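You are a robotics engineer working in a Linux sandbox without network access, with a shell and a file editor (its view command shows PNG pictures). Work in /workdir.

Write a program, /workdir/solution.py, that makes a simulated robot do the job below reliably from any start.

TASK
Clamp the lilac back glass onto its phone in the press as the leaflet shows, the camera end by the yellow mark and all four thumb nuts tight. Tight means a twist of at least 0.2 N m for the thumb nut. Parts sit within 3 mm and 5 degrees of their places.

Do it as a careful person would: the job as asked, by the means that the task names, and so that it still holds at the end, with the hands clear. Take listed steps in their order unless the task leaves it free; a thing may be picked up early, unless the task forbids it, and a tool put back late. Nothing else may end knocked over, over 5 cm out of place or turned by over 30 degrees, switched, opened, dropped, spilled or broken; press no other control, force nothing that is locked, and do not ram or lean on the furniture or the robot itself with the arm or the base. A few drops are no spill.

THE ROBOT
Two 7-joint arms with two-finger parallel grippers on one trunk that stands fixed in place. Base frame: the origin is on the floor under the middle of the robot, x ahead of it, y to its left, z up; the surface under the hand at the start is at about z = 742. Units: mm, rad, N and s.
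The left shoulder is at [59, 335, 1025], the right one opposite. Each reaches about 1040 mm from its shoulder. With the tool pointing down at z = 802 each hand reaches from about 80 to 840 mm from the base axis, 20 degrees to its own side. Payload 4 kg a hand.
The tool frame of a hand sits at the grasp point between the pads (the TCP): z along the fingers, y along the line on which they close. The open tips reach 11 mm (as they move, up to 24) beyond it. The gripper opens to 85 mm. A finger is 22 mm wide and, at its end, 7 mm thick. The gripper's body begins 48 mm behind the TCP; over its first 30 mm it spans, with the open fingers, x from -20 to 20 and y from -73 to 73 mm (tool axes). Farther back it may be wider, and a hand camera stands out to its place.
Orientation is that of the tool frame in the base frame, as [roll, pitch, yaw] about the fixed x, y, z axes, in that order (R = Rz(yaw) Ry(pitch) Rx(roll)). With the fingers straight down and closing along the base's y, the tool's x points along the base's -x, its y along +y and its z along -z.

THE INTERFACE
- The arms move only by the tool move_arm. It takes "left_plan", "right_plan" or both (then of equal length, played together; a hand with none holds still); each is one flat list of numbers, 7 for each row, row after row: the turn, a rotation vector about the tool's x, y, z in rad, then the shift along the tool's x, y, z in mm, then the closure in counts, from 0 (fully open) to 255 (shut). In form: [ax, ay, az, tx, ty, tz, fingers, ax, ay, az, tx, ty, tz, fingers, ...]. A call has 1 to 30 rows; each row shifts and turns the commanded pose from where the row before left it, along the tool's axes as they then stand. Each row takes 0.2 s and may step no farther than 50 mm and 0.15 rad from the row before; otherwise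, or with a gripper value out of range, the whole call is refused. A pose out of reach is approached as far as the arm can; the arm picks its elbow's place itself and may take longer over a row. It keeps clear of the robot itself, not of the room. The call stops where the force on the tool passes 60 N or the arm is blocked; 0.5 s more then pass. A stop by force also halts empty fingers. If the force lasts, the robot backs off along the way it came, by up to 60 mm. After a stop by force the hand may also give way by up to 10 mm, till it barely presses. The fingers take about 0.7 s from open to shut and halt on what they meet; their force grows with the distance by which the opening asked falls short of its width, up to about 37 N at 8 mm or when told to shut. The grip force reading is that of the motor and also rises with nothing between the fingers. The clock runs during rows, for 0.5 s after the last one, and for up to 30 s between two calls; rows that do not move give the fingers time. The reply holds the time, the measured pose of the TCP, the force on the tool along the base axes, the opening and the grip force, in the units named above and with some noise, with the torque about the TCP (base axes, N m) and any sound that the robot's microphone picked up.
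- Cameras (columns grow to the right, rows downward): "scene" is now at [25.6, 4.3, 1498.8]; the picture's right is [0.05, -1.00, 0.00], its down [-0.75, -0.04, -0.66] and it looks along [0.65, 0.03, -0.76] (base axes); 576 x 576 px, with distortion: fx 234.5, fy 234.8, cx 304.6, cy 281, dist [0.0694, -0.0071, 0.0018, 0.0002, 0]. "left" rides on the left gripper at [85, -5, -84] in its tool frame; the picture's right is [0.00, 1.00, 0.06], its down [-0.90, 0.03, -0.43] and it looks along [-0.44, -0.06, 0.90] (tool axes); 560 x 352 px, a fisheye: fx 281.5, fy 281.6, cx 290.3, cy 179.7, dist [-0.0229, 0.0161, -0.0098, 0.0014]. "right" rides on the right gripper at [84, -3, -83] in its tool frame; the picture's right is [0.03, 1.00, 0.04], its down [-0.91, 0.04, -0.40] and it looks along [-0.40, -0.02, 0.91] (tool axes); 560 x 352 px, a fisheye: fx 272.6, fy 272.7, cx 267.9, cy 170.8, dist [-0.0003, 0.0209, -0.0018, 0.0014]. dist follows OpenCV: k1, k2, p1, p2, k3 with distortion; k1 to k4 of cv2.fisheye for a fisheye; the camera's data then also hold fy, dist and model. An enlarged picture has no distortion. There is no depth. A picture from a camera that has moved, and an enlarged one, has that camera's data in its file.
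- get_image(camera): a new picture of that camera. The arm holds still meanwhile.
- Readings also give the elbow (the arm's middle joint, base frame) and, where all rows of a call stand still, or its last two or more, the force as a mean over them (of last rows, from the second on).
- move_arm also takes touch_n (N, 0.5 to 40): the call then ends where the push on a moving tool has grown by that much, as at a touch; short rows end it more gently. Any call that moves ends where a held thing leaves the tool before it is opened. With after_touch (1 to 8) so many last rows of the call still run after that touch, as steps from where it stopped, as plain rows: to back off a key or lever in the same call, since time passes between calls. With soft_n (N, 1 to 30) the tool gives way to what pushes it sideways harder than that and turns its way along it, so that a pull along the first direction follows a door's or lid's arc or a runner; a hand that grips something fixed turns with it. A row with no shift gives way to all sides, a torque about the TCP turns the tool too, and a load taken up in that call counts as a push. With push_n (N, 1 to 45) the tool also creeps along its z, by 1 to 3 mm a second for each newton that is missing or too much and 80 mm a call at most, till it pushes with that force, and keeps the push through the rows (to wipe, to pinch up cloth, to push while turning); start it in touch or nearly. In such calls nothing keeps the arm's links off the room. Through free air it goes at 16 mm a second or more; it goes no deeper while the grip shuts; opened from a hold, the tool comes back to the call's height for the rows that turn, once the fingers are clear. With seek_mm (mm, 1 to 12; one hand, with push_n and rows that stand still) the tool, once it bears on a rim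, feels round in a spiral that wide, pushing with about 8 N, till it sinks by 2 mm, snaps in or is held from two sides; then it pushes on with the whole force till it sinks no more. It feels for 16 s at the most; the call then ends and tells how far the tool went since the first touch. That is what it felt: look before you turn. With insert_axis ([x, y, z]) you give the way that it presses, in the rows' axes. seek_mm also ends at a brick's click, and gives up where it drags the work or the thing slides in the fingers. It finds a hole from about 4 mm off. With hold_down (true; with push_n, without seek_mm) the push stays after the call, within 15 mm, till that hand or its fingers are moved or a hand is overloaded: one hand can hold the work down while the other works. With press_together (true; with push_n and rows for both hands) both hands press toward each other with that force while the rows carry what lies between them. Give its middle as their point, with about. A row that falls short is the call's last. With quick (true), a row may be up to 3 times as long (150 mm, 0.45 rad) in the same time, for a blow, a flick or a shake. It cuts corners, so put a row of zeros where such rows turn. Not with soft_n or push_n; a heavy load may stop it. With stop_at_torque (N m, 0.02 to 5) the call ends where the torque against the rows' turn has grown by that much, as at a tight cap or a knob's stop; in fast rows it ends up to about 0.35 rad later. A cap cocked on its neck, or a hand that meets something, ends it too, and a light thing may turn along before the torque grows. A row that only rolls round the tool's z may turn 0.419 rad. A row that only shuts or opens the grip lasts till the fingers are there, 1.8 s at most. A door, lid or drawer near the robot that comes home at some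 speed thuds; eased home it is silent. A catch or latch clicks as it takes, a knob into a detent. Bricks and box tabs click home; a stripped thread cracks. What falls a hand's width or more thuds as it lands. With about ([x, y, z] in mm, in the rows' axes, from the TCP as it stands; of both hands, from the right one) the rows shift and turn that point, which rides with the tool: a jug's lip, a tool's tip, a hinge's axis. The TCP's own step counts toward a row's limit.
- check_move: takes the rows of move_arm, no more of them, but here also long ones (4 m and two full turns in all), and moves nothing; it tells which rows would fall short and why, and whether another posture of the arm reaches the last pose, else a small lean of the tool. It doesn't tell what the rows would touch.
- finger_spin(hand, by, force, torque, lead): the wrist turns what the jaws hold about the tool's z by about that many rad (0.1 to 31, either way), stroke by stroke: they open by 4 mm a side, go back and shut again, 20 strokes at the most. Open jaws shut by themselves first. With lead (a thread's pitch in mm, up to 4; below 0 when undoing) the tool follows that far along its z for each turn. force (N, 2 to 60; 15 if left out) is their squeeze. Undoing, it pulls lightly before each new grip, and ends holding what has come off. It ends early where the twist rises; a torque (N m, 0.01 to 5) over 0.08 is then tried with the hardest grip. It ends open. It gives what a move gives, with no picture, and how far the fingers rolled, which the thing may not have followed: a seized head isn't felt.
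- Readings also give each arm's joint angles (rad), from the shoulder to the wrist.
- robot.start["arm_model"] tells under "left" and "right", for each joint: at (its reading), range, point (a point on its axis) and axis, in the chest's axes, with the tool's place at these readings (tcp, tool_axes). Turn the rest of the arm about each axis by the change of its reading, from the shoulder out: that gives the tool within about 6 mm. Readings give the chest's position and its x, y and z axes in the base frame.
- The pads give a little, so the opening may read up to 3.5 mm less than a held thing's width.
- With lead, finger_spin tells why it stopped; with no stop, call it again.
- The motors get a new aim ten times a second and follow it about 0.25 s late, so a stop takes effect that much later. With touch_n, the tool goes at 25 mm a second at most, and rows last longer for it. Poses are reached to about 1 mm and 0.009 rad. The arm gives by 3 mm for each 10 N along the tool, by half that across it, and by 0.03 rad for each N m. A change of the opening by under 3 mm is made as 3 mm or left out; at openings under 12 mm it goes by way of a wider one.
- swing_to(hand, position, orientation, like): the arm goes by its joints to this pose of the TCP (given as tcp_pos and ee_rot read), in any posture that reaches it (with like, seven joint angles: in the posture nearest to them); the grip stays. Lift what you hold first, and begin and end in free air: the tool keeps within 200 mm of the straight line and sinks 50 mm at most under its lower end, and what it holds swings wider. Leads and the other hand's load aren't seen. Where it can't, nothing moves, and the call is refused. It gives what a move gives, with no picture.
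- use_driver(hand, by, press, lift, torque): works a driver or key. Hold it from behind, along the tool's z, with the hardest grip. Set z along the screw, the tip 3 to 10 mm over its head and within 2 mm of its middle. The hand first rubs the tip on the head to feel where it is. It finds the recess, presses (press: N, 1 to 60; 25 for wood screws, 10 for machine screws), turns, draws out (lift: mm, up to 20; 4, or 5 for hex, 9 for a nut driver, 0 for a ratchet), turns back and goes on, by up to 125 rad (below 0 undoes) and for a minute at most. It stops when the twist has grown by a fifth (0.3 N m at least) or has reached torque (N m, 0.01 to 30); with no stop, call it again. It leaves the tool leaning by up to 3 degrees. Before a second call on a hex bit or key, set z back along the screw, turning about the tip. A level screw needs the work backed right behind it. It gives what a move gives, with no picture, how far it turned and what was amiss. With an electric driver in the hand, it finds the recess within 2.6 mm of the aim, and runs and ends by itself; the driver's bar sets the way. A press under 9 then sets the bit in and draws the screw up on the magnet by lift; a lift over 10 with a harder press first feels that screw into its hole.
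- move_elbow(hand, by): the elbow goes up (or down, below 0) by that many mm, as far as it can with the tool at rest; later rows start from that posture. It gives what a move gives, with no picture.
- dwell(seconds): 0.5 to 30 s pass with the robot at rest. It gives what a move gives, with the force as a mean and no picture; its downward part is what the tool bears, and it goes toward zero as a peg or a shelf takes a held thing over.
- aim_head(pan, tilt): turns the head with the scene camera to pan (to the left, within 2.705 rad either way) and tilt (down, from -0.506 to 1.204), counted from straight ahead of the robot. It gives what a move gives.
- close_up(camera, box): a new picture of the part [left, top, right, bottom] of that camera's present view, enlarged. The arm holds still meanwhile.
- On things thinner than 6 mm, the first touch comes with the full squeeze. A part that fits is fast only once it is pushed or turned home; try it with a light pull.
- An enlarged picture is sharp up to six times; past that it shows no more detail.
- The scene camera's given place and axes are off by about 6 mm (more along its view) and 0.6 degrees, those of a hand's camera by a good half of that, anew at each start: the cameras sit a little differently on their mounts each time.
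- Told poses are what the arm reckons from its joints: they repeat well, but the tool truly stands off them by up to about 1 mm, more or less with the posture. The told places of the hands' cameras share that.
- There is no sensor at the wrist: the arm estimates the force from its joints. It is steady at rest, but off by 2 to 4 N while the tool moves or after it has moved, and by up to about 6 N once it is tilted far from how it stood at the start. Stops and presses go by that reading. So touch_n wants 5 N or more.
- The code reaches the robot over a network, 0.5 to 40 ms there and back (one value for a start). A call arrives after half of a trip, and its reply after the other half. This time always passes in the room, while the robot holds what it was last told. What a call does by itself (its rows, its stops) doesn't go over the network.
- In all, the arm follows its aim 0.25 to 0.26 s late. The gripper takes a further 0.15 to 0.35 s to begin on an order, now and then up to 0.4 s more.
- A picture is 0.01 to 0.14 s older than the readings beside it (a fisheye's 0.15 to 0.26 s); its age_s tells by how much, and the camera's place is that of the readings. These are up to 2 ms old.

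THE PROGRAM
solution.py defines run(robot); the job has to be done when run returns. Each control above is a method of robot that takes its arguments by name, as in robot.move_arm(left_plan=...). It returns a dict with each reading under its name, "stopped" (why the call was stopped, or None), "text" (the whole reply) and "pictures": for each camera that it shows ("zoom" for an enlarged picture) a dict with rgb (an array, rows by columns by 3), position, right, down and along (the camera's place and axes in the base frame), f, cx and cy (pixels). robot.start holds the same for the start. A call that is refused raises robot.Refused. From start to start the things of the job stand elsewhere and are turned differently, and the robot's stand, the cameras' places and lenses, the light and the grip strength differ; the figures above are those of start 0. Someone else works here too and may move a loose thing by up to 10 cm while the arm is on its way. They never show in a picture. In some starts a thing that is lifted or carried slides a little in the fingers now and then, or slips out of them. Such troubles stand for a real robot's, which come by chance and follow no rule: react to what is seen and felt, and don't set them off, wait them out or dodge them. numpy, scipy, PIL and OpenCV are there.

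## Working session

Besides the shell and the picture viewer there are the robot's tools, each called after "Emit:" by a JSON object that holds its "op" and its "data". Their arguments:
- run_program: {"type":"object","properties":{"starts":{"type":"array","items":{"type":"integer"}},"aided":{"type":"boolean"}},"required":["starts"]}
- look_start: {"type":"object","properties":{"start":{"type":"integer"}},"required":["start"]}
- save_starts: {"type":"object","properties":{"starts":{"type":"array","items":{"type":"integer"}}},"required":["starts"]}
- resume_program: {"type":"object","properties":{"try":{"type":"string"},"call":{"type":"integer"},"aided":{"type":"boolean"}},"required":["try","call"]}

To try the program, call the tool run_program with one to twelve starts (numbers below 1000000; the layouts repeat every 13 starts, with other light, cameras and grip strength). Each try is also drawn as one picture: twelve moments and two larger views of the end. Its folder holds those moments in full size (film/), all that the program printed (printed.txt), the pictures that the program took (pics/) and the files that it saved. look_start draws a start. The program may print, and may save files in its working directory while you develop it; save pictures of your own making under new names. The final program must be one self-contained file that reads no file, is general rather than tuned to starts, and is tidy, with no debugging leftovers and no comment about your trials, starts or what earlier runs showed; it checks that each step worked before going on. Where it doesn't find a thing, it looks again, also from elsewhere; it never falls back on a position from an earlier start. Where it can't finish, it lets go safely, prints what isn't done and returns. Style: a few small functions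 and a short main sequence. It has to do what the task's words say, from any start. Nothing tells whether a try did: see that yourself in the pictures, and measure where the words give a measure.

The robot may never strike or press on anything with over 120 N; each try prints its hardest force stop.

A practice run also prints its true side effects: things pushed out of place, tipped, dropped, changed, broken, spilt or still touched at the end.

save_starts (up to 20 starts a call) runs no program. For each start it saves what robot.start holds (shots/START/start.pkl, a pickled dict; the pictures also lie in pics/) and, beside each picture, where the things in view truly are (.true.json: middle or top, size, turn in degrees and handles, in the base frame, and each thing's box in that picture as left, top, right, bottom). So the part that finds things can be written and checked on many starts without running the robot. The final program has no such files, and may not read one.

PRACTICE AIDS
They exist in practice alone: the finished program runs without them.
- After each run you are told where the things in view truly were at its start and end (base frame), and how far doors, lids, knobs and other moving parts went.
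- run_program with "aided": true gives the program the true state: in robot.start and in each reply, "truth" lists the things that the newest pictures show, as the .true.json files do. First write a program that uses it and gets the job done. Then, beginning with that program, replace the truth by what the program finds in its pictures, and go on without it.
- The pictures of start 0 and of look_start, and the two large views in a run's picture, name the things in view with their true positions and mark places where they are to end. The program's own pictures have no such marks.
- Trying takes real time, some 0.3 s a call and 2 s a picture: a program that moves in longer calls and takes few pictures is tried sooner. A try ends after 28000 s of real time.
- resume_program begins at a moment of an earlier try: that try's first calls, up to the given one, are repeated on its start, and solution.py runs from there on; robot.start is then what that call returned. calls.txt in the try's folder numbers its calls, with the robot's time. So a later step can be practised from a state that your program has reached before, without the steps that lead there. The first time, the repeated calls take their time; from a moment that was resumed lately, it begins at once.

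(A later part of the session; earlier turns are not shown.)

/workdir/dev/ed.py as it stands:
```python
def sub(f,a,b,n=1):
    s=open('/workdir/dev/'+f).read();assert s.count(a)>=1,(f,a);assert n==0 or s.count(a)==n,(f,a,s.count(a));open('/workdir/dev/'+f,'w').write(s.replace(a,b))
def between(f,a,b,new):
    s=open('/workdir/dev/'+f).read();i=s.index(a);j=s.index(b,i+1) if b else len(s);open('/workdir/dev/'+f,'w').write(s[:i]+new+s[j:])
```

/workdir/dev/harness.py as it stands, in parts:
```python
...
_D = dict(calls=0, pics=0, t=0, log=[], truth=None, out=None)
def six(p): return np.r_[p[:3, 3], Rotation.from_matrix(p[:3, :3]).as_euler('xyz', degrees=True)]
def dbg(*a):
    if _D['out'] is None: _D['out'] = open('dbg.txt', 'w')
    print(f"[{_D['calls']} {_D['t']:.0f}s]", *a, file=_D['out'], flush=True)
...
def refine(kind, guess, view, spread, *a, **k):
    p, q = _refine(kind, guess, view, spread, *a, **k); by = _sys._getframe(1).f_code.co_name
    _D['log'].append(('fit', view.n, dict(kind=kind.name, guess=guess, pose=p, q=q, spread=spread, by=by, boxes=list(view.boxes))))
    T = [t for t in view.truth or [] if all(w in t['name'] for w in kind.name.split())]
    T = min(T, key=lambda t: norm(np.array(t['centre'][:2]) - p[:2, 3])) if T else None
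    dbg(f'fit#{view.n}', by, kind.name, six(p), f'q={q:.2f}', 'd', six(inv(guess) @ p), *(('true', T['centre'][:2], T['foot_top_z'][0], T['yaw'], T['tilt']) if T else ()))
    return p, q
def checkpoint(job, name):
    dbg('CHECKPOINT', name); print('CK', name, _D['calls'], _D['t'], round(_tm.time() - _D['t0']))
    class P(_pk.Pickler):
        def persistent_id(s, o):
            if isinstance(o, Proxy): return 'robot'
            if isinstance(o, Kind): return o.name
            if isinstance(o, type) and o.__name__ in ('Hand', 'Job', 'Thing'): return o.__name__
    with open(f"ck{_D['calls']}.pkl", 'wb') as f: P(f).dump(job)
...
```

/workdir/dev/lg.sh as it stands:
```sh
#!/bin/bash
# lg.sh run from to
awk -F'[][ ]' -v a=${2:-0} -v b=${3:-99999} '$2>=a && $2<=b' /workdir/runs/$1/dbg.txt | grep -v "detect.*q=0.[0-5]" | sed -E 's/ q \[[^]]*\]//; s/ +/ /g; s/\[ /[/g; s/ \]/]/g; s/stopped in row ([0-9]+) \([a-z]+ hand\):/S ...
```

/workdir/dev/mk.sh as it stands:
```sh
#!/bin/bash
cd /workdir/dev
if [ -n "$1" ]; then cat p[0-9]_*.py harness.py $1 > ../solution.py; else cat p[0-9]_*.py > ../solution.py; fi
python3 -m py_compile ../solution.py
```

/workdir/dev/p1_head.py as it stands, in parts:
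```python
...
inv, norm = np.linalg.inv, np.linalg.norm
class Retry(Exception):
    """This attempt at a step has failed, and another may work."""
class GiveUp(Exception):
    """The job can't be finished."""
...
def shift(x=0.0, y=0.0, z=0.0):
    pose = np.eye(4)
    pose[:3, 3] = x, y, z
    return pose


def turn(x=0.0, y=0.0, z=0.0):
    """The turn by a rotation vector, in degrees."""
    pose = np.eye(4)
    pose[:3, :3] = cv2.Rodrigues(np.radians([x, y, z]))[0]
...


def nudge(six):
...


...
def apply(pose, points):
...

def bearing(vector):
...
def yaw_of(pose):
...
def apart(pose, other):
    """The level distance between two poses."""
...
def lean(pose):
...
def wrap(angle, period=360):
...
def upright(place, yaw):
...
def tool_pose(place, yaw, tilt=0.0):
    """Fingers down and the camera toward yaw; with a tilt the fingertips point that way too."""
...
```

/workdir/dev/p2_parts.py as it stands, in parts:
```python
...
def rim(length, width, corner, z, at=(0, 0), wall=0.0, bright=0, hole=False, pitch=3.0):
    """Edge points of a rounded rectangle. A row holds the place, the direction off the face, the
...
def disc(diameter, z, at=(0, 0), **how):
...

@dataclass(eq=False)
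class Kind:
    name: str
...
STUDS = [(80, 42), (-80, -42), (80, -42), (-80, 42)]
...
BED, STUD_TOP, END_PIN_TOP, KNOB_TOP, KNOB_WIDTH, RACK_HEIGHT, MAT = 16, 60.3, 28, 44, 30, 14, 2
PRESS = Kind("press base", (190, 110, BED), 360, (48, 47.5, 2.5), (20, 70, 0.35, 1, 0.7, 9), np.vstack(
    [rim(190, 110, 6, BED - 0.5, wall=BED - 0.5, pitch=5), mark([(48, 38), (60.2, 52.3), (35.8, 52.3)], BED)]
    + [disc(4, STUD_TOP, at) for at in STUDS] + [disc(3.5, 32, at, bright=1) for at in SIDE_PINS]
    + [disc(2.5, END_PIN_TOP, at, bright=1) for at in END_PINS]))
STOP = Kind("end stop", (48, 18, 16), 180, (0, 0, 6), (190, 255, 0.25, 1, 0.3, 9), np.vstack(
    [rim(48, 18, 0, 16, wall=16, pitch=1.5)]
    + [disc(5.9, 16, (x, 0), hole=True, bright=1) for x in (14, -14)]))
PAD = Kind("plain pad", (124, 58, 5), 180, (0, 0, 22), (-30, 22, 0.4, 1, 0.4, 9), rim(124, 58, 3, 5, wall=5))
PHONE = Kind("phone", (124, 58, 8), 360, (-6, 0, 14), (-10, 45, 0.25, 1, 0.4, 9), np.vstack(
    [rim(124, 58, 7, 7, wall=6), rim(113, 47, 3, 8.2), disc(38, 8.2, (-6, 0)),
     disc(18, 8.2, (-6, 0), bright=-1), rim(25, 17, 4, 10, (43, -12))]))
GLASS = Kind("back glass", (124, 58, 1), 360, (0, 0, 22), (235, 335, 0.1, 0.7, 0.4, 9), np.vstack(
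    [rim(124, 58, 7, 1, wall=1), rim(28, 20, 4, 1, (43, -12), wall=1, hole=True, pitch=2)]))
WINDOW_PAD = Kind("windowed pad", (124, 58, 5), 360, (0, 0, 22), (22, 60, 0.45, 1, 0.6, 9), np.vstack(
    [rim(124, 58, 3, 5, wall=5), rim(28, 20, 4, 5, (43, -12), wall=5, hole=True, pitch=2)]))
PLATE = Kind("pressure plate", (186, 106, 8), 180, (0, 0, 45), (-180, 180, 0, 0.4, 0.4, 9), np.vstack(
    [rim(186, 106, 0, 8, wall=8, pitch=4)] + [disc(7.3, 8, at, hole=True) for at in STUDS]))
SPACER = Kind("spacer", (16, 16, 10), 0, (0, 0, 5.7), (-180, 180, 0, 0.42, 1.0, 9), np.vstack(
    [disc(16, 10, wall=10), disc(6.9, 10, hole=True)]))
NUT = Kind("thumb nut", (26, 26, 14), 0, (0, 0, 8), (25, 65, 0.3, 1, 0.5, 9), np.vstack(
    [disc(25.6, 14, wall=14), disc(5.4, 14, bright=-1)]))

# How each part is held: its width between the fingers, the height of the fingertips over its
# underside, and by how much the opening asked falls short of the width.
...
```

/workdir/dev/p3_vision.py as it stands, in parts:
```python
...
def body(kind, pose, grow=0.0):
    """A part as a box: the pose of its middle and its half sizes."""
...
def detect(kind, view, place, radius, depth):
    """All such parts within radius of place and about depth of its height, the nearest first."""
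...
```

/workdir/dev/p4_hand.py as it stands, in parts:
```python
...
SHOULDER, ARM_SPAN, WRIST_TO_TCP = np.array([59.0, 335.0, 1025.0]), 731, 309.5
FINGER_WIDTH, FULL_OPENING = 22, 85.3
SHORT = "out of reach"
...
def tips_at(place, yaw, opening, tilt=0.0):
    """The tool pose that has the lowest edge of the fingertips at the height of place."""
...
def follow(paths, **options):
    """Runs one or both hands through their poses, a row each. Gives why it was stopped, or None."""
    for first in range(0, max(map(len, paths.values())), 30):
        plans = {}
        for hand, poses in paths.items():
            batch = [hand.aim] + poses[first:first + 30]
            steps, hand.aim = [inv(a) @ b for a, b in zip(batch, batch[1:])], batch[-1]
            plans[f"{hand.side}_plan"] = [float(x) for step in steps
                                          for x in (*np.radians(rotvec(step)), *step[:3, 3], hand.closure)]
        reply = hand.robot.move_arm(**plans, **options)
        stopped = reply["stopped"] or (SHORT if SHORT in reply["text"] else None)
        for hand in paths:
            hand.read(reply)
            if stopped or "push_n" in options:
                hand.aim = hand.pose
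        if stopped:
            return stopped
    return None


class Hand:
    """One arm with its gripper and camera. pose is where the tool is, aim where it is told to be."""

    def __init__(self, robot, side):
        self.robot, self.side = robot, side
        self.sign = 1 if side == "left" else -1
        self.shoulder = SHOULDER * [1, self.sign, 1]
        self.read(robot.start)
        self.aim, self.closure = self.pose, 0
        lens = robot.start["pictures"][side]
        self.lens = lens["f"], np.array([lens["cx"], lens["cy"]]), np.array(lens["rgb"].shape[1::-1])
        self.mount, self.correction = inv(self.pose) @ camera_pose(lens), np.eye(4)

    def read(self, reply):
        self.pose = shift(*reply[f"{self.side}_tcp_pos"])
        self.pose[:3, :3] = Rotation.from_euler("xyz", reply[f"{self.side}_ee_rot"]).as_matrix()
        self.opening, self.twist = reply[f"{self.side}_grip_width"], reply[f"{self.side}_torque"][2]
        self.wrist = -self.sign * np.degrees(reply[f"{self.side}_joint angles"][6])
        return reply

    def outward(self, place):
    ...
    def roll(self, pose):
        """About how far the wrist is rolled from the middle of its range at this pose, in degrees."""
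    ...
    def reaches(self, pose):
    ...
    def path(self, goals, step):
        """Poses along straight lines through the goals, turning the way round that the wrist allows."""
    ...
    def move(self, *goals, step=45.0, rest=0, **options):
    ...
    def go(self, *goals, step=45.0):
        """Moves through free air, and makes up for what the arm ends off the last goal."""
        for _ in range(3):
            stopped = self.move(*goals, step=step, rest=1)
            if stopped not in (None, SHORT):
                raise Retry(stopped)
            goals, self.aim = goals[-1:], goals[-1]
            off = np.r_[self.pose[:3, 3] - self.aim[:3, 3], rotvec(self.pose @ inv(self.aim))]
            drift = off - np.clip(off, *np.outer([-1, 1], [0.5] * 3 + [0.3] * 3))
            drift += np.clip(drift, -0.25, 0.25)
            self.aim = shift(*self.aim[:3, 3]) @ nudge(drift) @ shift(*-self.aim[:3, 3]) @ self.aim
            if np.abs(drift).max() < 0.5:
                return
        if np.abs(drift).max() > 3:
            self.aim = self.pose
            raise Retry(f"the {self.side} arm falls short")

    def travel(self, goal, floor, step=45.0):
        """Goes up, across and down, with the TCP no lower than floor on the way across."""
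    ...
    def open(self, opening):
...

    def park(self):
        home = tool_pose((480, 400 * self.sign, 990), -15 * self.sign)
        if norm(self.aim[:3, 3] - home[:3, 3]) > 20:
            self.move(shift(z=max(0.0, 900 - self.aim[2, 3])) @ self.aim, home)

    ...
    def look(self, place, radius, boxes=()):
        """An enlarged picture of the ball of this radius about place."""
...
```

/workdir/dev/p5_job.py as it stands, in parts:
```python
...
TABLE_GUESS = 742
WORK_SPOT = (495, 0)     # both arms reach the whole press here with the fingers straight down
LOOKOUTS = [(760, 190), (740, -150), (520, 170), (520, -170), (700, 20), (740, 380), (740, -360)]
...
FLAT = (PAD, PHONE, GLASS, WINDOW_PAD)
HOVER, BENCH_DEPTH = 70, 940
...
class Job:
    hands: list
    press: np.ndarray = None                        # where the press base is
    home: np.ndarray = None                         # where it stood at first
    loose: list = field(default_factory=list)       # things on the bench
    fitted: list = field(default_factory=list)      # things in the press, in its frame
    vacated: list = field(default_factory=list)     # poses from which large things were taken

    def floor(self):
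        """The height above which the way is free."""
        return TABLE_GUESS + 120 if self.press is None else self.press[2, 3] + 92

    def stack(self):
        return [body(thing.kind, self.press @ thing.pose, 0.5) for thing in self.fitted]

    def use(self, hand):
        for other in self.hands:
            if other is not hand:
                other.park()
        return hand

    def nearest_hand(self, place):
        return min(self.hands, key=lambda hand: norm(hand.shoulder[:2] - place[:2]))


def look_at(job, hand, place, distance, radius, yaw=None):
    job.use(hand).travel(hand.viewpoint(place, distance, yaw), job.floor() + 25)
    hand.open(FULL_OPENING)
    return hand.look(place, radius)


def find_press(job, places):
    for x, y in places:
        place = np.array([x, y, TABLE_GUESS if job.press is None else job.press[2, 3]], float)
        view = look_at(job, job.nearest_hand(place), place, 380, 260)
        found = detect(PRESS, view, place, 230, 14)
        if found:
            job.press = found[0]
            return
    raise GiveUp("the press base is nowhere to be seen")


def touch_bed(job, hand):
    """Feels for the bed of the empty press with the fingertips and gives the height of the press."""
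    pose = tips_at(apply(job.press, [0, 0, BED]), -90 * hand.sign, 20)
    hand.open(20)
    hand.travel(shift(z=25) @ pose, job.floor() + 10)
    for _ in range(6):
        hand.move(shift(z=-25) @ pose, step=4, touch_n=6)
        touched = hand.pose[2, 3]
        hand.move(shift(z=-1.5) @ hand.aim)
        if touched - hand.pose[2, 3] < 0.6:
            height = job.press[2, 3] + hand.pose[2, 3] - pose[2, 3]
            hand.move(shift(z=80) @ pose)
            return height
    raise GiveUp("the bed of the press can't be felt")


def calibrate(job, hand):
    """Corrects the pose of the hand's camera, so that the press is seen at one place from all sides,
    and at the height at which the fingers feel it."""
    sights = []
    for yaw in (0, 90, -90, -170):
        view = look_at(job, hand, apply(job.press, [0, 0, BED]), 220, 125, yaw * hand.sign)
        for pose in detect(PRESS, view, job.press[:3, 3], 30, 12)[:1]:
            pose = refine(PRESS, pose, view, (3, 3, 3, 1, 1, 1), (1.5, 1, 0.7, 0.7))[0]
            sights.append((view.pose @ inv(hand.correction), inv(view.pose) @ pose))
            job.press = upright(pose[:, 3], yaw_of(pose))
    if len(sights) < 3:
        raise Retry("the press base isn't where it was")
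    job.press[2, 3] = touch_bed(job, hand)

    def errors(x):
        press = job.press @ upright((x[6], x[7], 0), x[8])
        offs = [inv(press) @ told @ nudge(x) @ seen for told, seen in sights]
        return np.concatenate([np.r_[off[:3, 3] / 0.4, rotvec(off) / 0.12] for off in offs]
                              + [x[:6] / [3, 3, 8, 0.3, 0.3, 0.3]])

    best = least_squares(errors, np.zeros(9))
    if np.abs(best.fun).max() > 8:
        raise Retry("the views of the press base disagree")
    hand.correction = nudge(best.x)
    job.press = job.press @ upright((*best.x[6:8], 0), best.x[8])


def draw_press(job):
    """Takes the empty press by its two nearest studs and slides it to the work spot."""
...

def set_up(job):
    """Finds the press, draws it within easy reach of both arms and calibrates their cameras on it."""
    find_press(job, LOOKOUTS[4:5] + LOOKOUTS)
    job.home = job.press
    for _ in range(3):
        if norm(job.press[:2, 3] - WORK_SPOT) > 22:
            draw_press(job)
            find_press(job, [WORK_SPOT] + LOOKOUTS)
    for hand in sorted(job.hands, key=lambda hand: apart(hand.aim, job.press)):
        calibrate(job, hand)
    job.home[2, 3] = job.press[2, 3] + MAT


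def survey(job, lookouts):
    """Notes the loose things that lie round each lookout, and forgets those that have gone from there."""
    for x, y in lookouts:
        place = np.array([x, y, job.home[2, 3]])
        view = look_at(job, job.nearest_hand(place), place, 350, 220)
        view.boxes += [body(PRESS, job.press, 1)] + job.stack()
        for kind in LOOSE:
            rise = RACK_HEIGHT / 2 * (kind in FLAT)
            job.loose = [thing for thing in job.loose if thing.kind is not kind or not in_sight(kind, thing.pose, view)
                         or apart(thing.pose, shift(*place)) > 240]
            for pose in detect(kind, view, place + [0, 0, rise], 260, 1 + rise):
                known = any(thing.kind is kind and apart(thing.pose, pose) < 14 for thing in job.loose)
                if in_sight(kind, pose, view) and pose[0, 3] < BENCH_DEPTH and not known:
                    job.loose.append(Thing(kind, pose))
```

View /workdir/view/m.png

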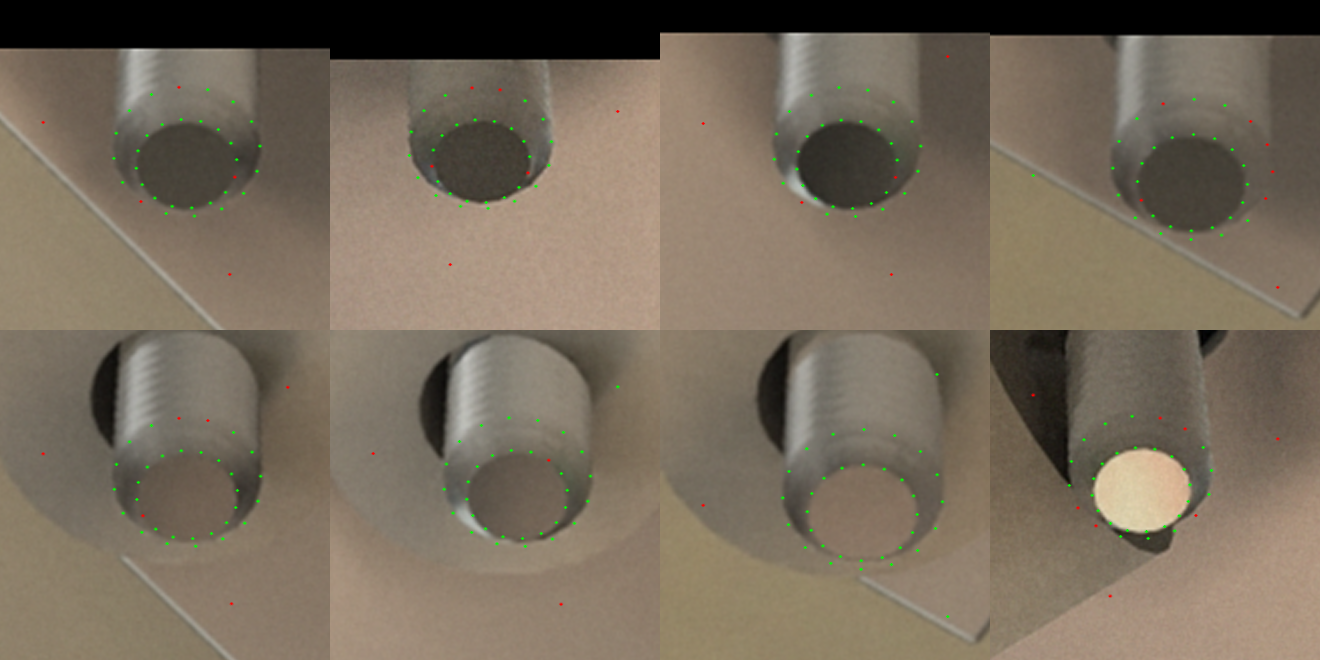

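```bash
cd /workdir/dev; cat > /tmp/ed1.py <<'EOF'
import sys; sys.path.insert(0,'/workdir/dev')
from ed import *
# parts
between('p2_parts.py','PLATE = Kind','SPACER = Kind','''PLATE = Kind("pressure plate", (186, 106, 10), 180, (0, 0, 45), (-180, 180, 0, 0.4, 0.4, 9), np.vstack(
    [rim(186, 106, 0, 10, wall=10, pitch=4)] + [disc(7.3, 10, at, hole=True) for at in STUDS]))
''')
sub('p2_parts.py','disc(25.6, 14, wall=14)','disc(25.2, 14, wall=10.7)')
between('p2_parts.py','# How each part is held',None,'''# How each part is held: its width between the fingers and the height of the fingertips over its underside.
GRIPS = {STOP: (18, 3), PAD: (58, 0.6), PHONE: (58, 1.2), GLASS: (58, -2), WINDOW_PAD: (58, 0.6),
         PLATE: (KNOB_WIDTH, 22), SPACER: (16, 2), NUT: (26.5, 3)}


@dataclass(eq=False)
class Thing:
    kind: Kind
    pose: np.ndarray


''')
# hand
sub('p4_hand.py','''        if stopped:
            return stopped
    return None''','''        if stopped and "left the tool" in stopped:
            raise Retry("it slipped out of the fingers")
        if stopped:
            return stopped
    return None''')
sub('p4_hand.py','''    """One arm with its gripper and camera. pose is where the tool is, aim where it is told to be."""''',
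'''    """One arm with its gripper and camera. pose is where the tool is, aim where it is told to be, and
    load the thing that it holds, in the tool's frame."""''')
sub('p4_hand.py','self.aim, self.closure = self.pose, 0','self.aim, self.closure, self.load, self.table = self.pose, 0, None, None')
sub('p4_hand.py','''self.opening, self.twist = reply[f"{self.side}_grip_width"], reply[f"{self.side}_torque"][2]''','''self.opening, self.force = reply[f"{self.side}_grip_width"], norm(reply[f"{self.side}_force"])''')
sub('p4_hand.py','''            stopped = self.move(*goals, step=step, rest=1)
            if stopped not in (None, SHORT):
                raise Retry(stopped)
''','''            if self.move(*goals, step=step, rest=2) not in (None, SHORT) or self.force > 10:
                raise Retry(f"the {self.side} hand met something on its way")
''')
sub('p4_hand.py','''    def park(self):''','''    def holds(self, kind):
        return abs(self.opening + 1 - GRIPS[kind][0]) < 3.5 and self.opening > FULL_OPENING - self.closure / 3 + 3

    def spin(self, by, **how):
        """Turns the nut between the fingers down its thread, and lets go of it."""
        reply = self.read(self.robot.finger_spin(hand=self.side, by=by, lead=1, **how))
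        self.aim, self.closure = self.pose, round((FULL_OPENING - self.opening) * 3)
        return reply

    def park(self):''')
# job
between('p5_job.py','@dataclass(eq=False)\nclass Thing','@dataclass\nclass Job','')
sub('p5_job.py','''    press: np.ndarray = None ''','''    busy: Hand = None                               # the hand at work
    press: np.ndarray = None ''')
sub('p5_job.py','''        return TABLE_GUESS + 120 if self.press is None else self.press[2, 3] + 92
''','''        return (TABLE_GUESS + 10 if self.press is None else self.press[2, 3]) + 115

    def mat(self):
        return self.press[2, 3] + MAT

    def face(self):
        """What shows of the press from above."""
        return next((thing for thing in self.fitted if thing.kind is PLATE), Thing(PRESS, np.eye(4)))
''')
sub('p5_job.py','''                other.park()
        return hand''','''                other.park()
        if hand.table:
            self.press[2, 3] = hand.table
        self.busy = hand
        return hand''')
sub('p5_job.py','job.floor() + 25','job.floor()',0)
sub('p5_job.py','job.floor() + 10','job.floor()',0)
between('p5_job.py','def find_press','def touch_bed','''def find_press(job, first):
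    face = job.face()
    for x, y in [first] + LOOKOUTS:
        hand = job.nearest_hand(np.array([x, y]))
        place = np.array([x, y, (hand.table or TABLE_GUESS) + face.pose[2, 3]])
        found = detect(face.kind, look_at(job, hand, place, 380, 260), place, 230, 1 if hand.table else 14)
        if found:
            pose = found[0] @ inv(face.pose)
            flipped = face.kind is PLATE and pose[:3, 0] @ job.press[:3, 0] < 0
            job.press = upright((*pose[:2, 3], hand.table or pose[2, 3]), yaw_of(pose) + 180 * flipped)
            return
    raise GiveUp("the press is nowhere to be seen")


''')
sub('p5_job.py','hand.correction = nudge(best.x)','hand.correction, hand.table = nudge(best.x), job.press[2, 3]')
between('p5_job.py','def set_up','def survey','''def set_up(job):
    """Finds the press, draws it within easy reach of both arms and calibrates their cameras on it."""
    find_press(job, (700, 20) if job.press is None else job.press[:2, 3])
    job.home = job.press if job.home is None else job.home
    if norm(job.press[:2, 3] - WORK_SPOT) > 25:
        draw_press(job)
        find_press(job, WORK_SPOT)
    if norm(job.press[:2, 3] - WORK_SPOT) > 25:
        raise Retry("the press didn't follow the hands")
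    for hand in sorted(job.hands, key=lambda hand: apart(hand.aim, job.press)):
        if not hand.table:
            calibrate(job, hand)


''')
sub('p5_job.py','job.home[2, 3]','job.mat()',0)
EOF
python3 /tmp/ed1.py
cat > p6_pick.py <<'EOF'
# ---------------------------------------------------------------- picking up

def room(job, points, without=None):
    """The distance of each of these points, seen from above, from the nearest thing on the bench."""
    things = [thing for thing in job.loose if thing is not without] + [Thing(PRESS, job.press)]
    things += [Thing(PHONE, pose) for pose in job.vacated if on_rack(job, pose)]
    gaps = [np.abs(apply(inv(thing.pose), points)[:, :2]) - np.array(thing.kind.size[:2]) / 2 for thing in things]
    return norm(np.maximum(gaps, 0), axis=2).min(axis=0)


def on_rack(job, pose):
    return pose[2, 3] > job.mat() + RACK_HEIGHT / 2


def best_grasp(job, thing, seat, tilt=0):
    """The cost, hand and tool pose of the best grasp that also reaches the seat, or None."""
    width, tips = GRIPS[thing.kind]
    offsets = (90, 270) if thing.kind is PLATE else (0, 180) if thing.kind.period else range(0, 360, 15)
    fingers = [(x, y * (width / 2 + out), 0) for x in (-11, 0, 11) for y in (1, -1) for out in (5, 14)]
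    options = []
    for hand in job.hands:
        for offset in offsets:
            grasp = tips_at(thing.pose[:3, 3] + [0, 0, tips], yaw_of(thing.pose) + offset, width, tilt)
            if hand.reaches(grasp) and hand.reaches(grasp @ shift(z=-HOVER)):
                grip = inv(grasp) @ thing.pose
                end = easiest(hand, Thing(thing.kind, grip), job.press @ seat) @ inv(grip)
                crowded = max(0.0, 14 - room(job, apply(grasp, fingers), thing).min())
                rolls = hand.roll(grasp), hand.roll(end)
                if hand.reaches(shift(z=HOVER) @ end):
                    options.append((np.abs(rolls).max() + 0.2 * np.ptp(rolls) + 15 * crowded, hand, grasp))
    return min(options, key=lambda option: option[0], default=None)


def easiest(hand, load, pose):
    """Of the poses in which the held part looks the same as in this one, the easiest on the wrist."""
    poses = [pose @ turn(z=angle) for angle in range(0, 360, load.kind.period or 15)]
    return min(poses, key=lambda pose: abs(hand.roll(pose @ inv(load.pose))))


def rake(job, thing):
    """Hooks both fingertips behind the far edge of a flat part and draws it toward a vacated place."""
    hand, yaw = job.nearest_hand(thing.pose[:, 3]), wrap(yaw_of(thing.pose) + 90, 180)
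    free = [pose for pose in [job.home] + job.vacated if on_rack(job, pose) == on_rack(job, thing.pose)]
    way = min([pose[:2, 3] for pose in free], key=lambda place: place[0], default=hand.shoulder[:2]) - thing.pose[:2, 3]
    way *= next((d for d in range(20, 200, 5) if norm(thing.pose[:2, 3] + d * way / norm(way) - hand.shoulder[:2])
                 < ARM_SPAN - 35), 200) / norm(way)
    opening, tips = (22, -4) if thing.kind is GLASS else (44, 0.8)
    behind = apply(upright(thing.pose[:, 3], yaw), [thing.kind.size[1] / 2 + 17, 0, tips])
    for tilt in range(0, 55, 3):
        start = tips_at(behind, yaw, opening, tilt)
        if hand.reaches(shift(4) @ start) and hand.reaches(shift(4) @ start @ shift(z=-HOVER)):
            break
    job.use(hand).travel(start @ shift(z=-HOVER), job.floor())
    hand.open(opening)
    start = shift(*(confirm(job, hand, thing) - thing.pose)[:3, 3]) @ start
    hand.go(start @ shift(z=-15))
    if not hand.move(start, step=3, touch_n=8):
        hand.move(shift(*way) @ start, step=5, touch_n=15)
    hand.move(hand.aim @ shift(4), hand.aim @ shift(4, 0, -HOVER))
    survey(job, [thing.pose[:2, 3] + way])


def confirm(job, hand, thing):
    """The pose of a loose thing, as seen again from close by."""
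    view = hand.look(thing.pose[:, 3], thing.kind.size[0] / 2 + 30)
    found = detect(thing.kind, view, thing.pose[:3, 3], 25, 3 if thing.kind.size[0] > 100 else 0.3)
    if not found:
        job.loose.remove(thing)
        raise Retry("it is no longer where it was")
    return found[0]


def take(job, thing, hand, grasp):
    """Looks at the thing from just above the grasp, takes it and lifts it."""
    kind, width = thing.kind, GRIPS[thing.kind][0]
    job.use(hand).travel(grasp @ shift(z=-HOVER), job.floor())
    hand.open(width + (14 if kind.size[0] > 100 else 9))
    pose = confirm(job, hand, thing)
    spin = wrap(yaw_of(pose) - yaw_of(thing.pose), 180) if kind.period else 0
    grasp = upright(pose[:, 3], spin) @ shift(*-thing.pose[:3, 3]) @ grasp
    job.loose.remove(thing)
    hand.go(grasp @ shift(z=-(30 if kind is PLATE else 20)))
    if hand.move(grasp, step=5, touch_n=9) and hand.pose[2, 3] > grasp[2, 3] + 1.5:
        raise Retry("the fingers met something beside it")
    grip = inv(hand.pose) @ pose
    hand.open(width - 9)
    if not hand.holds(kind):
        raise Retry("it isn't between the fingers")
    hand.load = Thing(kind, shift(y=-grip[1, 3]) @ grip)
    job.vacated += [pose] * (kind in FLAT)
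    hand.move(shift(z=4) @ hand.aim, shift(z=4) @ hand.aim @ shift(z=-26), step=13)


def set_down(job, hand):
    """Puts what the hand holds on a free place of the mat within easy reach."""
    kind, grip = hand.load.kind, hand.load.pose
    spots = np.array([apply(job.home, (x, y, 0)) for x in range(-90, 91, 15) for y in range(-30, 31, 15)])
    beyond = np.maximum(0, norm(spots[:, :2] - hand.shoulder[:2], axis=1) - (ARM_SPAN - 35))
    outline = kind.edges[:, :3] @ job.home[:3, :3].T
    gaps = np.array([min(25, room(job, spot + outline).min()) for spot in spots])
    rest = easiest(hand, hand.load, upright((*spots[np.argmax(gaps - beyond), :2], job.mat()), yaw_of(job.home)))
    hand.travel(shift(z=12) @ rest @ inv(grip), hand.aim[2, 3], step=25)
    hand.move(shift(z=-3) @ rest @ inv(grip), step=3, touch_n=9)
    hand.open(GRIPS[kind][0] + 12)
    hand.load = None
    hand.move(hand.aim @ shift(z=-HOVER))
    job.loose.append(Thing(kind, rest))


def pick(job, kind, seat):
    """Picks up a part of this kind with the fingers straight down, first bringing it nearer if it lies
    beyond that reach. Gives the hand that holds it."""
    for _ in range(4):
        for lookout in LOOKOUTS:
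            if not any(thing.kind is kind for thing in job.loose):
                survey(job, [lookout])
        things = [thing for thing in job.loose if thing.kind is kind]
        if not things:
            raise GiveUp(f"no {kind.name} is to be seen")
        for tilt in range(0, 1 if kind in FLAT else 50, 4):
            options = [(*option, thing) for thing in things if (option := best_grasp(job, thing, seat, tilt))]
            if options:
                _, hand, grasp, thing = min(options, key=lambda option: option[0])
                take(job, thing, hand, grasp)
                if not tilt:
                    return hand
                set_down(job, hand)
                break
        else:
            rake(job, things[0])
    raise Retry("it stays out of reach")


EOF
cat > p7_put.py <<'EOF'
# ---------------------------------------------------------------- putting in

WIDE = (5, 3.5, 2.5, 1.5, 1, 0.7, 0.7)


def measure_grip(hand):
    """Sees how the held part sits in the fingers."""
    kind, pose = hand.load.kind, hand.pose @ hand.load.pose
    view = hand.look(apply(pose, [0, 0, kind.size[2] / 2]), 0.6 * kind.size[0] + 14)
    spread = (4, 4, 2, 2, 2, 2 * bool(kind.period))
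    pose, score = max(refine(kind, pose, view, spread), refine(kind, pose, view, spread, WIDE), key=lambda fit: fit[1])
    if score < 0.6 or not hand.holds(kind):
        raise Retry("it has slid in the fingers")
    hand.load.pose = inv(hand.pose) @ pose
    if lean(hand.load.pose) > 4:
        raise Retry("it has tipped in the fingers")


def measure_press(job, hand, seat):
    """Corrects the pose of the press by its outline, and then by the studs that matter for this seat."""
    face = job.face()
    boxes = [body(hand.load.kind, hand.pose @ hand.load.pose, 1)] + job.stack() * (face.kind is PRESS)
    view = hand.look(apply(hand.pose, [35, 0, 70]), 110, boxes)
    pose, score = refine(face.kind, job.press @ face.pose, view, (3, 3, 0, 0, 0, 1), WIDE[1:])
    if score < 0.4:
        raise Retry("the press isn't where it was")
    job.press = pose @ inv(face.pose)
    tops = apply(job.press, [(*stud, STUD_TOP) for stud in STUDS])
    if hand.load.kind.size[0] > 100:
        tops = tops[np.argsort(norm(tops - view.eye, axis=1))[:2]]
    else:
        tops = tops[[np.argmin(norm(tops - apply(hand.pose, [35, 0, 0]), axis=1))]]
    seen = np.array([find_stud(hand.look(top, 20), top) for top in tops])
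    spin = wrap(bearing(seen[0] - seen[-1]) - bearing(tops[0] - tops[-1])) * (hand.load.kind is PLATE)
    job.press = upright(seen.mean(axis=0), spin) @ shift(*-tops.mean(axis=0)) @ job.press


def way_in(load, seat):
    """Poses of a part, from its seat, on its way in. A flat part dips one end between the stops first."""
    entry = (END_PIN_TOP if load.kind is STOP else BED + STOP.size[2] if load.kind in FLAT else STUD_TOP) - seat[2, 3]
    if load.kind not in FLAT:
        return [shift(z=entry + 3), shift(z=-1)]
    dip, end = min(3.0, entry - 0.5), np.sign(load.pose[0, 0]) * load.kind.size[0] / 2
    slant = shift(end) @ turn(y=np.degrees((dip + 2.5) / (2 * end))) @ shift(-end)
    back, forth = shift(-2 * np.sign(end)), shift(0.5 * np.sign(end), 0, entry - dip)
    poses = [shift(z=entry + 3) @ back @ slant, shift(z=entry - dip) @ back @ slant, forth @ slant]
    return poses if load.kind is GLASS else poses + [forth, shift(z=-0.7)]


def put(job, hand, seat):
    """Carries the held part to the press, lines it up with its seat by sight, lowers it and lets go."""
    load = hand.load
    seat = inv(job.press) @ easiest(hand, load, job.press @ seat)
    way, above = way_in(load, seat), shift(z=STUD_TOP + 9 - seat[2, 3])

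    def tool(offset):
        return job.press @ seat @ offset @ inv(load.pose)

    hand.travel(tool(above) @ shift(-22), job.floor() - 20 * (job.face().kind is PRESS), step=30)
    measure_grip(hand)
    measure_press(job, hand, seat)
    hand.go(tool(above), tool(way[0]), step=20)
    measure_grip(hand)
    hand.go(tool(way[0]))
    hand.move(*map(tool, way[1:]), step=1.5, rest=1, touch_n=9)
    if load.kind not in FLAT and hand.pose[2, 3] > tool(way[0])[2, 3] - 4:
        hand.move(hand.aim, rest=2, push_n=8, seek_mm=3)
        hand.move(shift(z=min(0.0, tool(way[-1])[2, 3] - hand.aim[2, 3])) @ hand.aim, step=1.5, rest=1, touch_n=9)
    measure_grip(hand)
    dbg("SEAT", load.kind.name, six(inv(job.press @ seat) @ hand.pose @ load.pose))
    if hand.pose[2, 3] > tool(way[-1])[2, 3] + 3.5:
        raise Retry("it doesn't go down into its seat")
    hand.open(GRIPS[load.kind][0] + 8)
    hand.load = None


def inspect(job, hand, kind, seat):
    """Looks at a part in the press from above and gives its pose, which has to be close to its seat."""
    pose = job.press @ seat
    hand.travel(tool_pose(pose[:3, 3] + [0, 0, 85], yaw_of(hand.aim)), pose[2, 3] + 85, step=20)
    view = hand.look(apply(pose, [0, 0, kind.size[2]]), 0.6 * kind.size[0] + 14)
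    seen, score = refine(kind, pose, view, (3, 3, 1, 1, 1, 2 * bool(kind.period)), WIDE[1:])
    if score < 0.5 or apart(seen, pose) > 3 or abs(seen[2, 3] - pose[2, 3]) > 3 or lean(seen) > 2.5:
        raise Retry("it doesn't sit in its place")
    return seen


def install(job, kind, seat):
    hand = pick(job, kind, seat)
    put(job, hand, seat)
    if kind is NUT:
        hand.go(tips_at(apply(job.press @ seat, [0, 0, GRIPS[NUT][1]]), yaw_of(hand.aim), GRIPS[NUT][0]))
        hand.spin(2 * np.pi * FIRST_TURNS)
        seat = seat @ shift(z=-FIRST_TURNS)
    inspect(job, hand, kind, seat)
    job.fitted.append(Thing(kind, seat))


def tighten(job, nut):
    """Runs a nut down till it holds against the twist asked."""
    place = apply(job.press @ nut.pose, [0, 0, GRIPS[NUT][1]])
    hand = job.use(job.nearest_hand(place))
    hand.travel(tool_pose(place + [0, 0, 82], hand.outward(place)), job.floor())
    hand.open(GRIPS[NUT][0] + 10)
    place[:2] = inspect(job, hand, NUT, nut.pose)[:2, 3]
    hand.go(tips_at(place, hand.outward(place), GRIPS[NUT][0]), step=15)
    for _ in range(4):
        reply = hand.spin(20, torque=TWIST)
        dbg({k: v for k, v in reply.items() if not k.startswith(('pictures', 'truth', 'text', 'left', 'right', 'chest', 'head'))})
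        if "stopped" in reply["text"]:
            break
    nut.pose[2, 3] = NUT_HOME
    inspect(job, hand, NUT, nut.pose)


def carry_home(job):
    """Lifts the closed press by its knob and stands it where it was at first."""
    width, tips = GRIPS[PLATE]
    knob = apply(job.face().pose, [0, 0, tips])
    home = upright((*job.home[:2, 3], job.mat()), yaw_of(job.home))
    hand = job.use(job.nearest_hand(home[:, 3]))
    grasp = tips_at(knob, hand.outward(job.press[:, 3]) - yaw_of(job.press), width)
    hand.travel(shift(z=45) @ job.press @ grasp, job.floor())
    hand.open(width + 14)
    job.press = inspect(job, hand, PLATE, job.face().pose) @ inv(job.face().pose)
    job.press = upright((*job.press[:2, 3], hand.table), yaw_of(job.press))
    hand.go(job.press @ grasp, step=15)
    hand.open(0)
    hand.move(shift(z=14) @ job.press @ grasp, step=4)
    hand.move(shift(z=12) @ home @ grasp, step=12)
    hand.move(home @ grasp, step=3)
    hand.open(width + 14)
    job.press = home
    inspect(job, hand, PLATE, job.face().pose)


EOF
cat > p8_main.py <<'EOF'
# ---------------------------------------------------------------- the sequence

NUT_START, NUT_HOME, FIRST_TURNS, TWIST = 58.6, 54.4, 2, 0.35
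STEPS = ([(STOP, upright((x, 0, BED), 90)) for x in (72, -72)]
         + [(PAD, shift(z=BED)), (PHONE, shift(z=21)), (GLASS, shift(z=29.2)), (WINDOW_PAD, shift(z=30.2)),
            (PLATE, shift(z=35))]
         + [(SPACER, shift(*stud, 44.7)) for stud in STUDS] + [(NUT, shift(*stud, NUT_START)) for stud in STUDS])


def free_hand(job):
    """Brings the busy hand up and leaves it empty."""
    hand = job.busy
    if not (hand.load and hand.holds(hand.load.kind)):
        hand.load = None
        hand.open(hand.opening + 12)
    hand.move(shift(z=max(0.0, job.floor() - hand.aim[2, 3])) @ hand.aim, step=15)
    if hand.load:
        set_down(job, hand)


def attempt(job, name, step, *details):
    """Does a step. After a mishap it looks at the press and the place of the mishap, and tries again."""
    for tries in range(5):
        try:
            if tries:
                place = job.busy.pose[:2, 3]
                free_hand(job)
                set_up(job)
                survey(job, [place])
            return step(job, *details)
        except (Retry, job.hands[0].robot.Refused) as mishap:
            print(f"{name}: {mishap}")
    raise GiveUp(f"{name} failed again and again")


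EOF
python3 - <<'EOF'
import sys; sys.path.insert(0,'/workdir/dev')
from ed import *
sub('harness.py','def checkpoint(job','''_find_stud = find_stud
def find_stud(view, top):
    p = _find_stud(view, top); dbg(f'stud#{view.n}', p, 'd', p - top); _D['log'].append(('stud', view.n, dict(top=top, seen=p))); return p
_print = print
def print(*a, **k):
    _print(*a, **k)
    if 'file' not in k: dbg('PRINT', *a)
def checkpoint(job''')
sub('harness.py',"; print('CK', name, _D['calls'], _D['t'], round(_tm.time() - _D['t0']))","")
EOF
cat > e8.py <<'EOF'
def dev(robot):
    job=Job([Hand(robot,s) for s in('left','right')])
    attempt(job,'set up',set_up)
    for h in job.hands: dbg('CAL',six(h.correction),h.table,six(job.press))
    attempt(job,'survey',survey,LOOKOUTS[:2])
    for t in job.loose: dbg('LOOSE',t.kind.name,six(t.pose))
    checkpoint(job,'surveyed %d'%len(job.loose))
    for kind,seat in STEPS:
        attempt(job,kind.name,install,kind,seat);checkpoint(job,kind.name)
    for nut in job.fitted[-4:]: attempt(job,'tighten',tighten,nut)
    attempt(job,'home',carry_home)
    for h in job.hands: h.park()
EOF
./mk.sh e8.py
```

```text
(no output)
```

Emit:
{"op": "run_program", "data": {"starts": [0,1], "aided": true}}

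```text
start 0: the program ran to its end; ended at 490 s after 231 calls; force stops 0; side effects: none; picture: runs/016_start0/film.png
truly, at the start (base frame, mm): press base middle [658.0, 58.0, 774.0], turned -87.0 degrees; plain silicone pad middle [849.0, 109.0, 747.0], turned -103.0 degrees; freshly glued phone middle [666.0, 295.0, 763.0], turned 93.0 degrees; lilac back glass middle [754.0, 295.0, 759.0], turned 75.0 degrees; windowed silicone pad middle [852.0, 288.0, 761.0], turned 95.0 degrees; pressure plate middle [825.0, -114.0, 766.0], turned -79.0 degrees; end stop middle [646.0, 187.0, 752.0], turned -83.0 degrees; end stop middle [642.0, -199.0, 752.0], turned -131.0 degrees; nylon spacer middle [699.0, -105.0, 749.0], turned -90.0 degrees; nylon spacer middle [737.0, -137.0, 749.0], turned -109.0 degrees; nylon spacer middle [727.0, -215.0, 749.0], turned -104.0 degrees; nylon spacer middle [748.0, 180.0, 749.0], turned -91.0 degrees; thumb nut middle [604.0, -123.0, 751.0], turned -88.0 degrees; thumb nut middle [712.0, -181.0, 751.0], turned -116.0 degrees; thumb nut middle [612.0, -235.0, 751.0], turned -99.0 degrees; thumb nut middle [650.0, -76.0, 751.0], turned -123.0 degrees
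truly, at the end (base frame, mm): press base middle [495.0, 5.0, 772.0], turned -88.0 degrees; plain silicone pad middle [495.0, 4.0, 761.0], turned -88.0 degrees; freshly glued phone middle [666.0, 295.0, 763.0], turned 93.0 degrees; lilac back glass middle [754.0, 296.0, 759.0], turned 75.0 degrees; windowed silicone pad middle [852.0, 288.0, 761.0], turned 95.0 degrees; pressure plate middle [825.0, -114.0, 766.0], turned -79.0 degrees; end stop middle [497.0, -67.0, 766.0], turned -88.0 degrees; end stop middle [493.0, 77.0, 766.0], turned -88.0 degrees; nylon spacer middle [699.0, -105.0, 749.0], turned -90.0 degrees; nylon spacer middle [737.0, -137.0, 749.0], turned -109.0 degrees; nylon spacer middle [727.0, -215.0, 749.0], turned -104.0 degrees; nylon spacer middle [748.0, 180.0, 749.0], turned -91.0 degrees; thumb nut middle [604.0, -123.0, 751.0], turned -88.0 degrees; thumb nut middle [712.0, -181.0, 751.0], turned -116.0 degrees; thumb nut middle [612.0, -235.0, 751.0], turned -99.0 degrees; thumb nut middle [650.0, -76.0, 751.0], turned -123.0 degrees
plain pad: it slipped out of the fingers
plain pad: it is no longer where it was
plain pad: it is no longer where it was
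plain pad: it is no longer where it was
plain pad: it is no longer where it was
Traceback (most recent call last):
  File "solution.py", line 1042, in run
    try: dev(Proxy(robot))
         ~~~^^^^^^^^^^^^^^
  File "solution.py", line 1058, in dev
    attempt(job,kind.name,install,kind,seat);checkpoint(job,kind.name)
    ~~~~~~~^^^^^^^^^^^^^^^^^^^^^^^^^^^^^^^^^
  File "solution.py", line 980, in attempt
    raise GiveUp(f"{name} failed again and again")
<run_path>.GiveUp: plain pad failed again and again

real 464

start 1: the program ran to its end; ended at 668 s after 324 calls; force stops 0; side effects: none; picture: runs/016_start1/film.png
truly, at the start (base frame, mm): press base middle [665.0, 80.0, 776.0], turned -92.0 degrees; plain silicone pad middle [848.0, 143.0, 748.0], turned -81.0 degrees; freshly glued phone middle [674.0, 319.0, 764.0], turned -87.0 degrees; lilac back glass middle [765.0, 327.0, 760.0], turned 98.0 degrees; windowed silicone pad middle [868.0, 323.0, 762.0], turned 90.0 degrees; pressure plate middle [849.0, -85.0, 768.0], turned -83.0 degrees; end stop middle [673.0, -172.0, 754.0], turned 95.0 degrees; end stop middle [766.0, 214.0, 754.0], turned -82.0 degrees; nylon spacer middle [731.0, -84.0, 751.0], turned -83.0 degrees; nylon spacer middle [666.0, -127.0, 751.0], turned -98.0 degrees; nylon spacer middle [741.0, -143.0, 751.0], turned -123.0 degrees; nylon spacer middle [859.0, -204.0, 751.0], turned -95.0 degrees; thumb nut middle [631.0, -134.0, 753.0], turned -112.0 degrees; thumb nut middle [743.0, -191.0, 753.0], turned -115.0 degrees; thumb nut middle [621.0, 213.0, 753.0], turned -99.0 degrees; thumb nut middle [667.0, -46.0, 753.0], turned -84.0 degrees
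truly, at the end (base frame, mm): press base middle [495.0, 10.0, 774.0], turned -88.0 degrees; plain silicone pad middle [496.0, 9.0, 762.0], turned -88.0 degrees; freshly glued phone middle [495.0, 10.0, 769.0], turned -88.0 degrees; lilac back glass middle [496.0, 10.0, 773.0], turned -88.0 degrees; windowed silicone pad middle [495.0, 11.0, 776.0], turned -88.0 degrees; pressure plate middle [650.0, 6.0, 777.0], turned -94.0 degrees; end stop middle [498.0, -62.0, 768.0], turned 92.0 degrees; end stop middle [493.0, 82.0, 768.0], turned -88.0 degrees; nylon spacer middle [731.0, -84.0, 751.0], turned -83.0 degrees; nylon spacer middle [666.0, -127.0, 751.0], turned -98.0 degrees; nylon spacer middle [741.0, -143.0, 751.0], turned -123.0 degrees; nylon spacer middle [859.0, -204.0, 751.0], turned -95.0 degrees; thumb nut middle [631.0, -134.0, 753.0], turned -112.0 degrees; thumb nut middle [743.0, -191.0, 753.0], turned -115.0 degrees; thumb nut middle [621.0, 213.0, 753.0], turned -99.0 degrees; thumb nut middle [667.0, -45.0, 753.0], turned -85.0 degrees
pressure plate: it is no longer where it was
pressure plate: it is no longer where it was
pressure plate: it is no longer where it was
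Traceback (most recent call last):
  File "solution.py", line 1042, in run
    try: dev(Proxy(robot))
         ~~~^^^^^^^^^^^^^^
  File "solution.py", line 1058, in dev
    attempt(job,kind.name,install,kind,seat);checkpoint(job,kind.name)
    ~~~~~~~^^^^^^^^^^^^^^^^^^^^^^^^^^^^^^^^^
  File "solution.py", line 977, in attempt
    return step(job, *details)
  File "solution.py", line 900, in install
    hand = pick(job, kind, seat)
  File "solution.py", line 797, in pick
    raise GiveUp(f"no {kind.name} is to be seen")
<run_path>.GiveUp: no pressure plate is to be seen

real 661
```

```bash
cd /workdir; for r in 016_start0 016_start1; do dev/lg.sh $r | grep -E "SEAT|PRINT|CHECK|stud#"; done; n=$(grep -m1 "slipped" runs/016_start0/dbg.txt | sed -E 's/\[([0-9]+).*/\1/'); dev/lg.sh 016_start0 $((n-14)) $((n+1))
```

```text
[62 147s] CHECKPOINT surveyed 14
[73 167s] stud#16 [535.2 86. 802.2] d [-0.2 -0.1 0.]
[79 174s] SEAT end stop [-0.2 -0.4 0.1 0. -0.1 0.3]
[82 177s] CHECKPOINT end stop
[94 194s] stud#23 [540.6 -73.5 803.1] d [-0.3 -0.4 0.]
[100 201s] SEAT end stop [-0.2 -0.7 -0.3 -0.1 0.2 0.]
[103 204s] CHECKPOINT end stop
[140 274s] stud#34 [541.3 -74. 803.1] d [0. -0.1 0.]
[141 274s] stud#35 [457. -77.2 803.1] d [-0.4 -0.2 0.]
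[145 279s] PRINT plain pad: it slipped out of the fingers
[179 382s] PRINT plain pad: it is no longer where it was
[194 412s] PRINT plain pad: it is no longer where it was
[218 461s] PRINT plain pad: it is no longer where it was
[231 490s] PRINT plain pad: it is no longer where it was
[231 490s] PRINT Traceback (most recent call last):
[231 490s] PRINT real 464
[63 148s] CHECKPOINT surveyed 13
[79 176s] stud#16 [534.4 91.2 803.7] d [-0.1 -0.1 0.]
[84 182s] SEAT end stop [0.3 -0.2 0.8 -0.1 0.3 0.]
[87 186s] CHECKPOINT end stop
[99 202s] stud#23 [540.3 -68.3 803.9] d [0.2 -0.5 0.]
[106 225s] SEAT end stop [-0.6 -0. 0. -0.4 0. 1.5]
[110 230s] CHECKPOINT end stop
[147 296s] stud#34 [539.7 -68.7 803.7] d [0. -0.1 0.]
[148 296s] stud#35 [455.4 -71.3 803.7] d [-0.3 -0.1 0.]
[153 303s] SEAT plain pad [-0. -0.3 -0.4 0. -0.1 -0.2]
[156 306s] CHECKPOINT plain pad
[186 392s] stud#48 [539.6 -68.6 803.7] d [0. -0.1 0.]
[187 392s] stud#49 [455.3 -71.3 803.7] d [-0.3 -0.1 0.]
[192 398s] SEAT phone [-0.3 0.1 -0.3 0.3 0.2 0.2]
[195 402s] CHECKPOINT phone
[207 421s] stud#56 [539.7 -68.6 803.7] d [0.1 -0.1 0.]
[208 421s] stud#57 [455.3 -71.3 803.7] d [-0.3 -0.1 0.]
[214 427s] SEAT back glass [-0.8 -0.6 3. 0.1 -2. 0.1]
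[217 430s] CHECKPOINT back glass
[240 474s] stud#66 [539.7 -68.6 803.7] d [0. 0. 0.]
[241 474s] stud#67 [455.4 -71.4 803.7] d [-0.3 -0.1 0.]
[246 480s] SEAT windowed pad [-0.5 0. -0.2 -0.2 -0. 0.2]
[249 483s] CHECKPOINT windowed pad
[266 506s] PRINT pressure plate: it is no longer where it was
[280 537s] PRINT pressure plate: it is no longer where it was
[293 565s] PRINT pressure plate: it is no longer where it was
[324 668s] PRINT Traceback (most recent call last):
[324 668s] PRINT real 661
[131 265s] l [712.1 102.1 834.4] [-179.9 0. -103.1] w 72.4 0.1 F [-0.5,-0.1,-2.2] Tz -0.16 
[132 265s] fit#31 detect plain pad [712. 102.4 744.7 0. 0. 76.8] q=0.99 d [-0. -0.1 0.4 0. 0. -1.1] true [711.0,102.0] 744.0 -104.0 0
[133 266s] l [712. 102.5 785.2] [-179.9 0. -103.1] w 72.4 0.1 F [0.2,0.2,-0.3] Tz -0.16 
[134 268s] l [711.7 102.4 764.6] [180. 0. -103.1] w 72.4 0.1 F [-2.2,-3.2,-1.5] Tz 0.13 t9
[135 270s] l [711.8 102.4 765.1] [180. 0. -103.1] w 58.1 36.1 F [-2.1,-2.5,-1.4] Tz 0.09 
[136 271s] l [711.6 102.3 795.] [180. 0. -103.1] w 58.1 36.0 F [-1.8,-3.3,-1.7] Tz -0.18 
[137 274s] l [494.4 26.8 832.2] [-180. -0.1 -87.6] w 58.1 36.1 F [0.4,-1.9,-0.7] Tz 0.08 
[138 274s] fit#32 measure_grip plain pad [494.8 26.9 811.7 -0.2 -0. 92.3] q=1.00 d [0. -0.4 -0.6 -0.2 -0.1 0.] true [494.0,27.0] 811.0 -88.0 0
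[138 274s] fit#32 measure_grip plain pad [494.8 26.9 811.7 -0.2 0. 92.3] q=1.00 d [0. -0.4 -0.6 -0.2 -0.1 0.] true [494.0,27.0] 811.0 -88.0 0
[139 274s] fit#33 measure_press press base [496.4 4.5 742.8 0. 0. 92.1] q=0.81 d [-0.4 -0.8 0. 0. 0. -0.] true [495.0,5.0] 742.0 -88.0 0
[140 274s] stud#34 [541.3 -74. 803.1] d [0. -0.1 0.]
[141 274s] stud#35 [457. -77.2 803.1] d [-0.4 -0.2 0.]
[142 276s] l [495.9 5.2 800.9] [179.8 2.2 -87.6] w 58.1 36.3 F [-2.3,-2.3,-0.3] Tz -0.02 
[143 276s] fit#36 measure_grip plain pad [496.2 6.1 780.6 -0. -2.4 92.3] q=1.00 d [-0. 0. 0.2 -0.1 -0.1 0.] true [495.0,6.0] 778.0 -88.0 2
[143 276s] fit#36 measure_grip plain pad [496.2 7.1 780.5 0. -1.9 92.4] q=0.99 d [1.1 0. 0. -0. 0.4 0.1] true [495.0,6.0] 778.0 -88.0 2
[144 277s] l [496. 5.1 801.] [179.8 2.2 -87.6] w 58.1 36.6 F [-2.4,-2.4,-0.2] Tz -0.03 
[145 279s] l [491.9 3. 793.] [179.5 -0.1 -88.] w 47.3 0.1 F [-1.9,-0.6,-0.6] Tz -0.29 t9 STOP9 the held thing left the tool; the commanded pose is now the measured one
[145 279s] PRINT plain pad: it slipped out of the fingers
[146 280s] l [492. 2.7 791.8] [179.5 -0.1 -88.1] w 59.2 0.1 F [-2.1,-0.7,-1.5] Tz -0.22 
```

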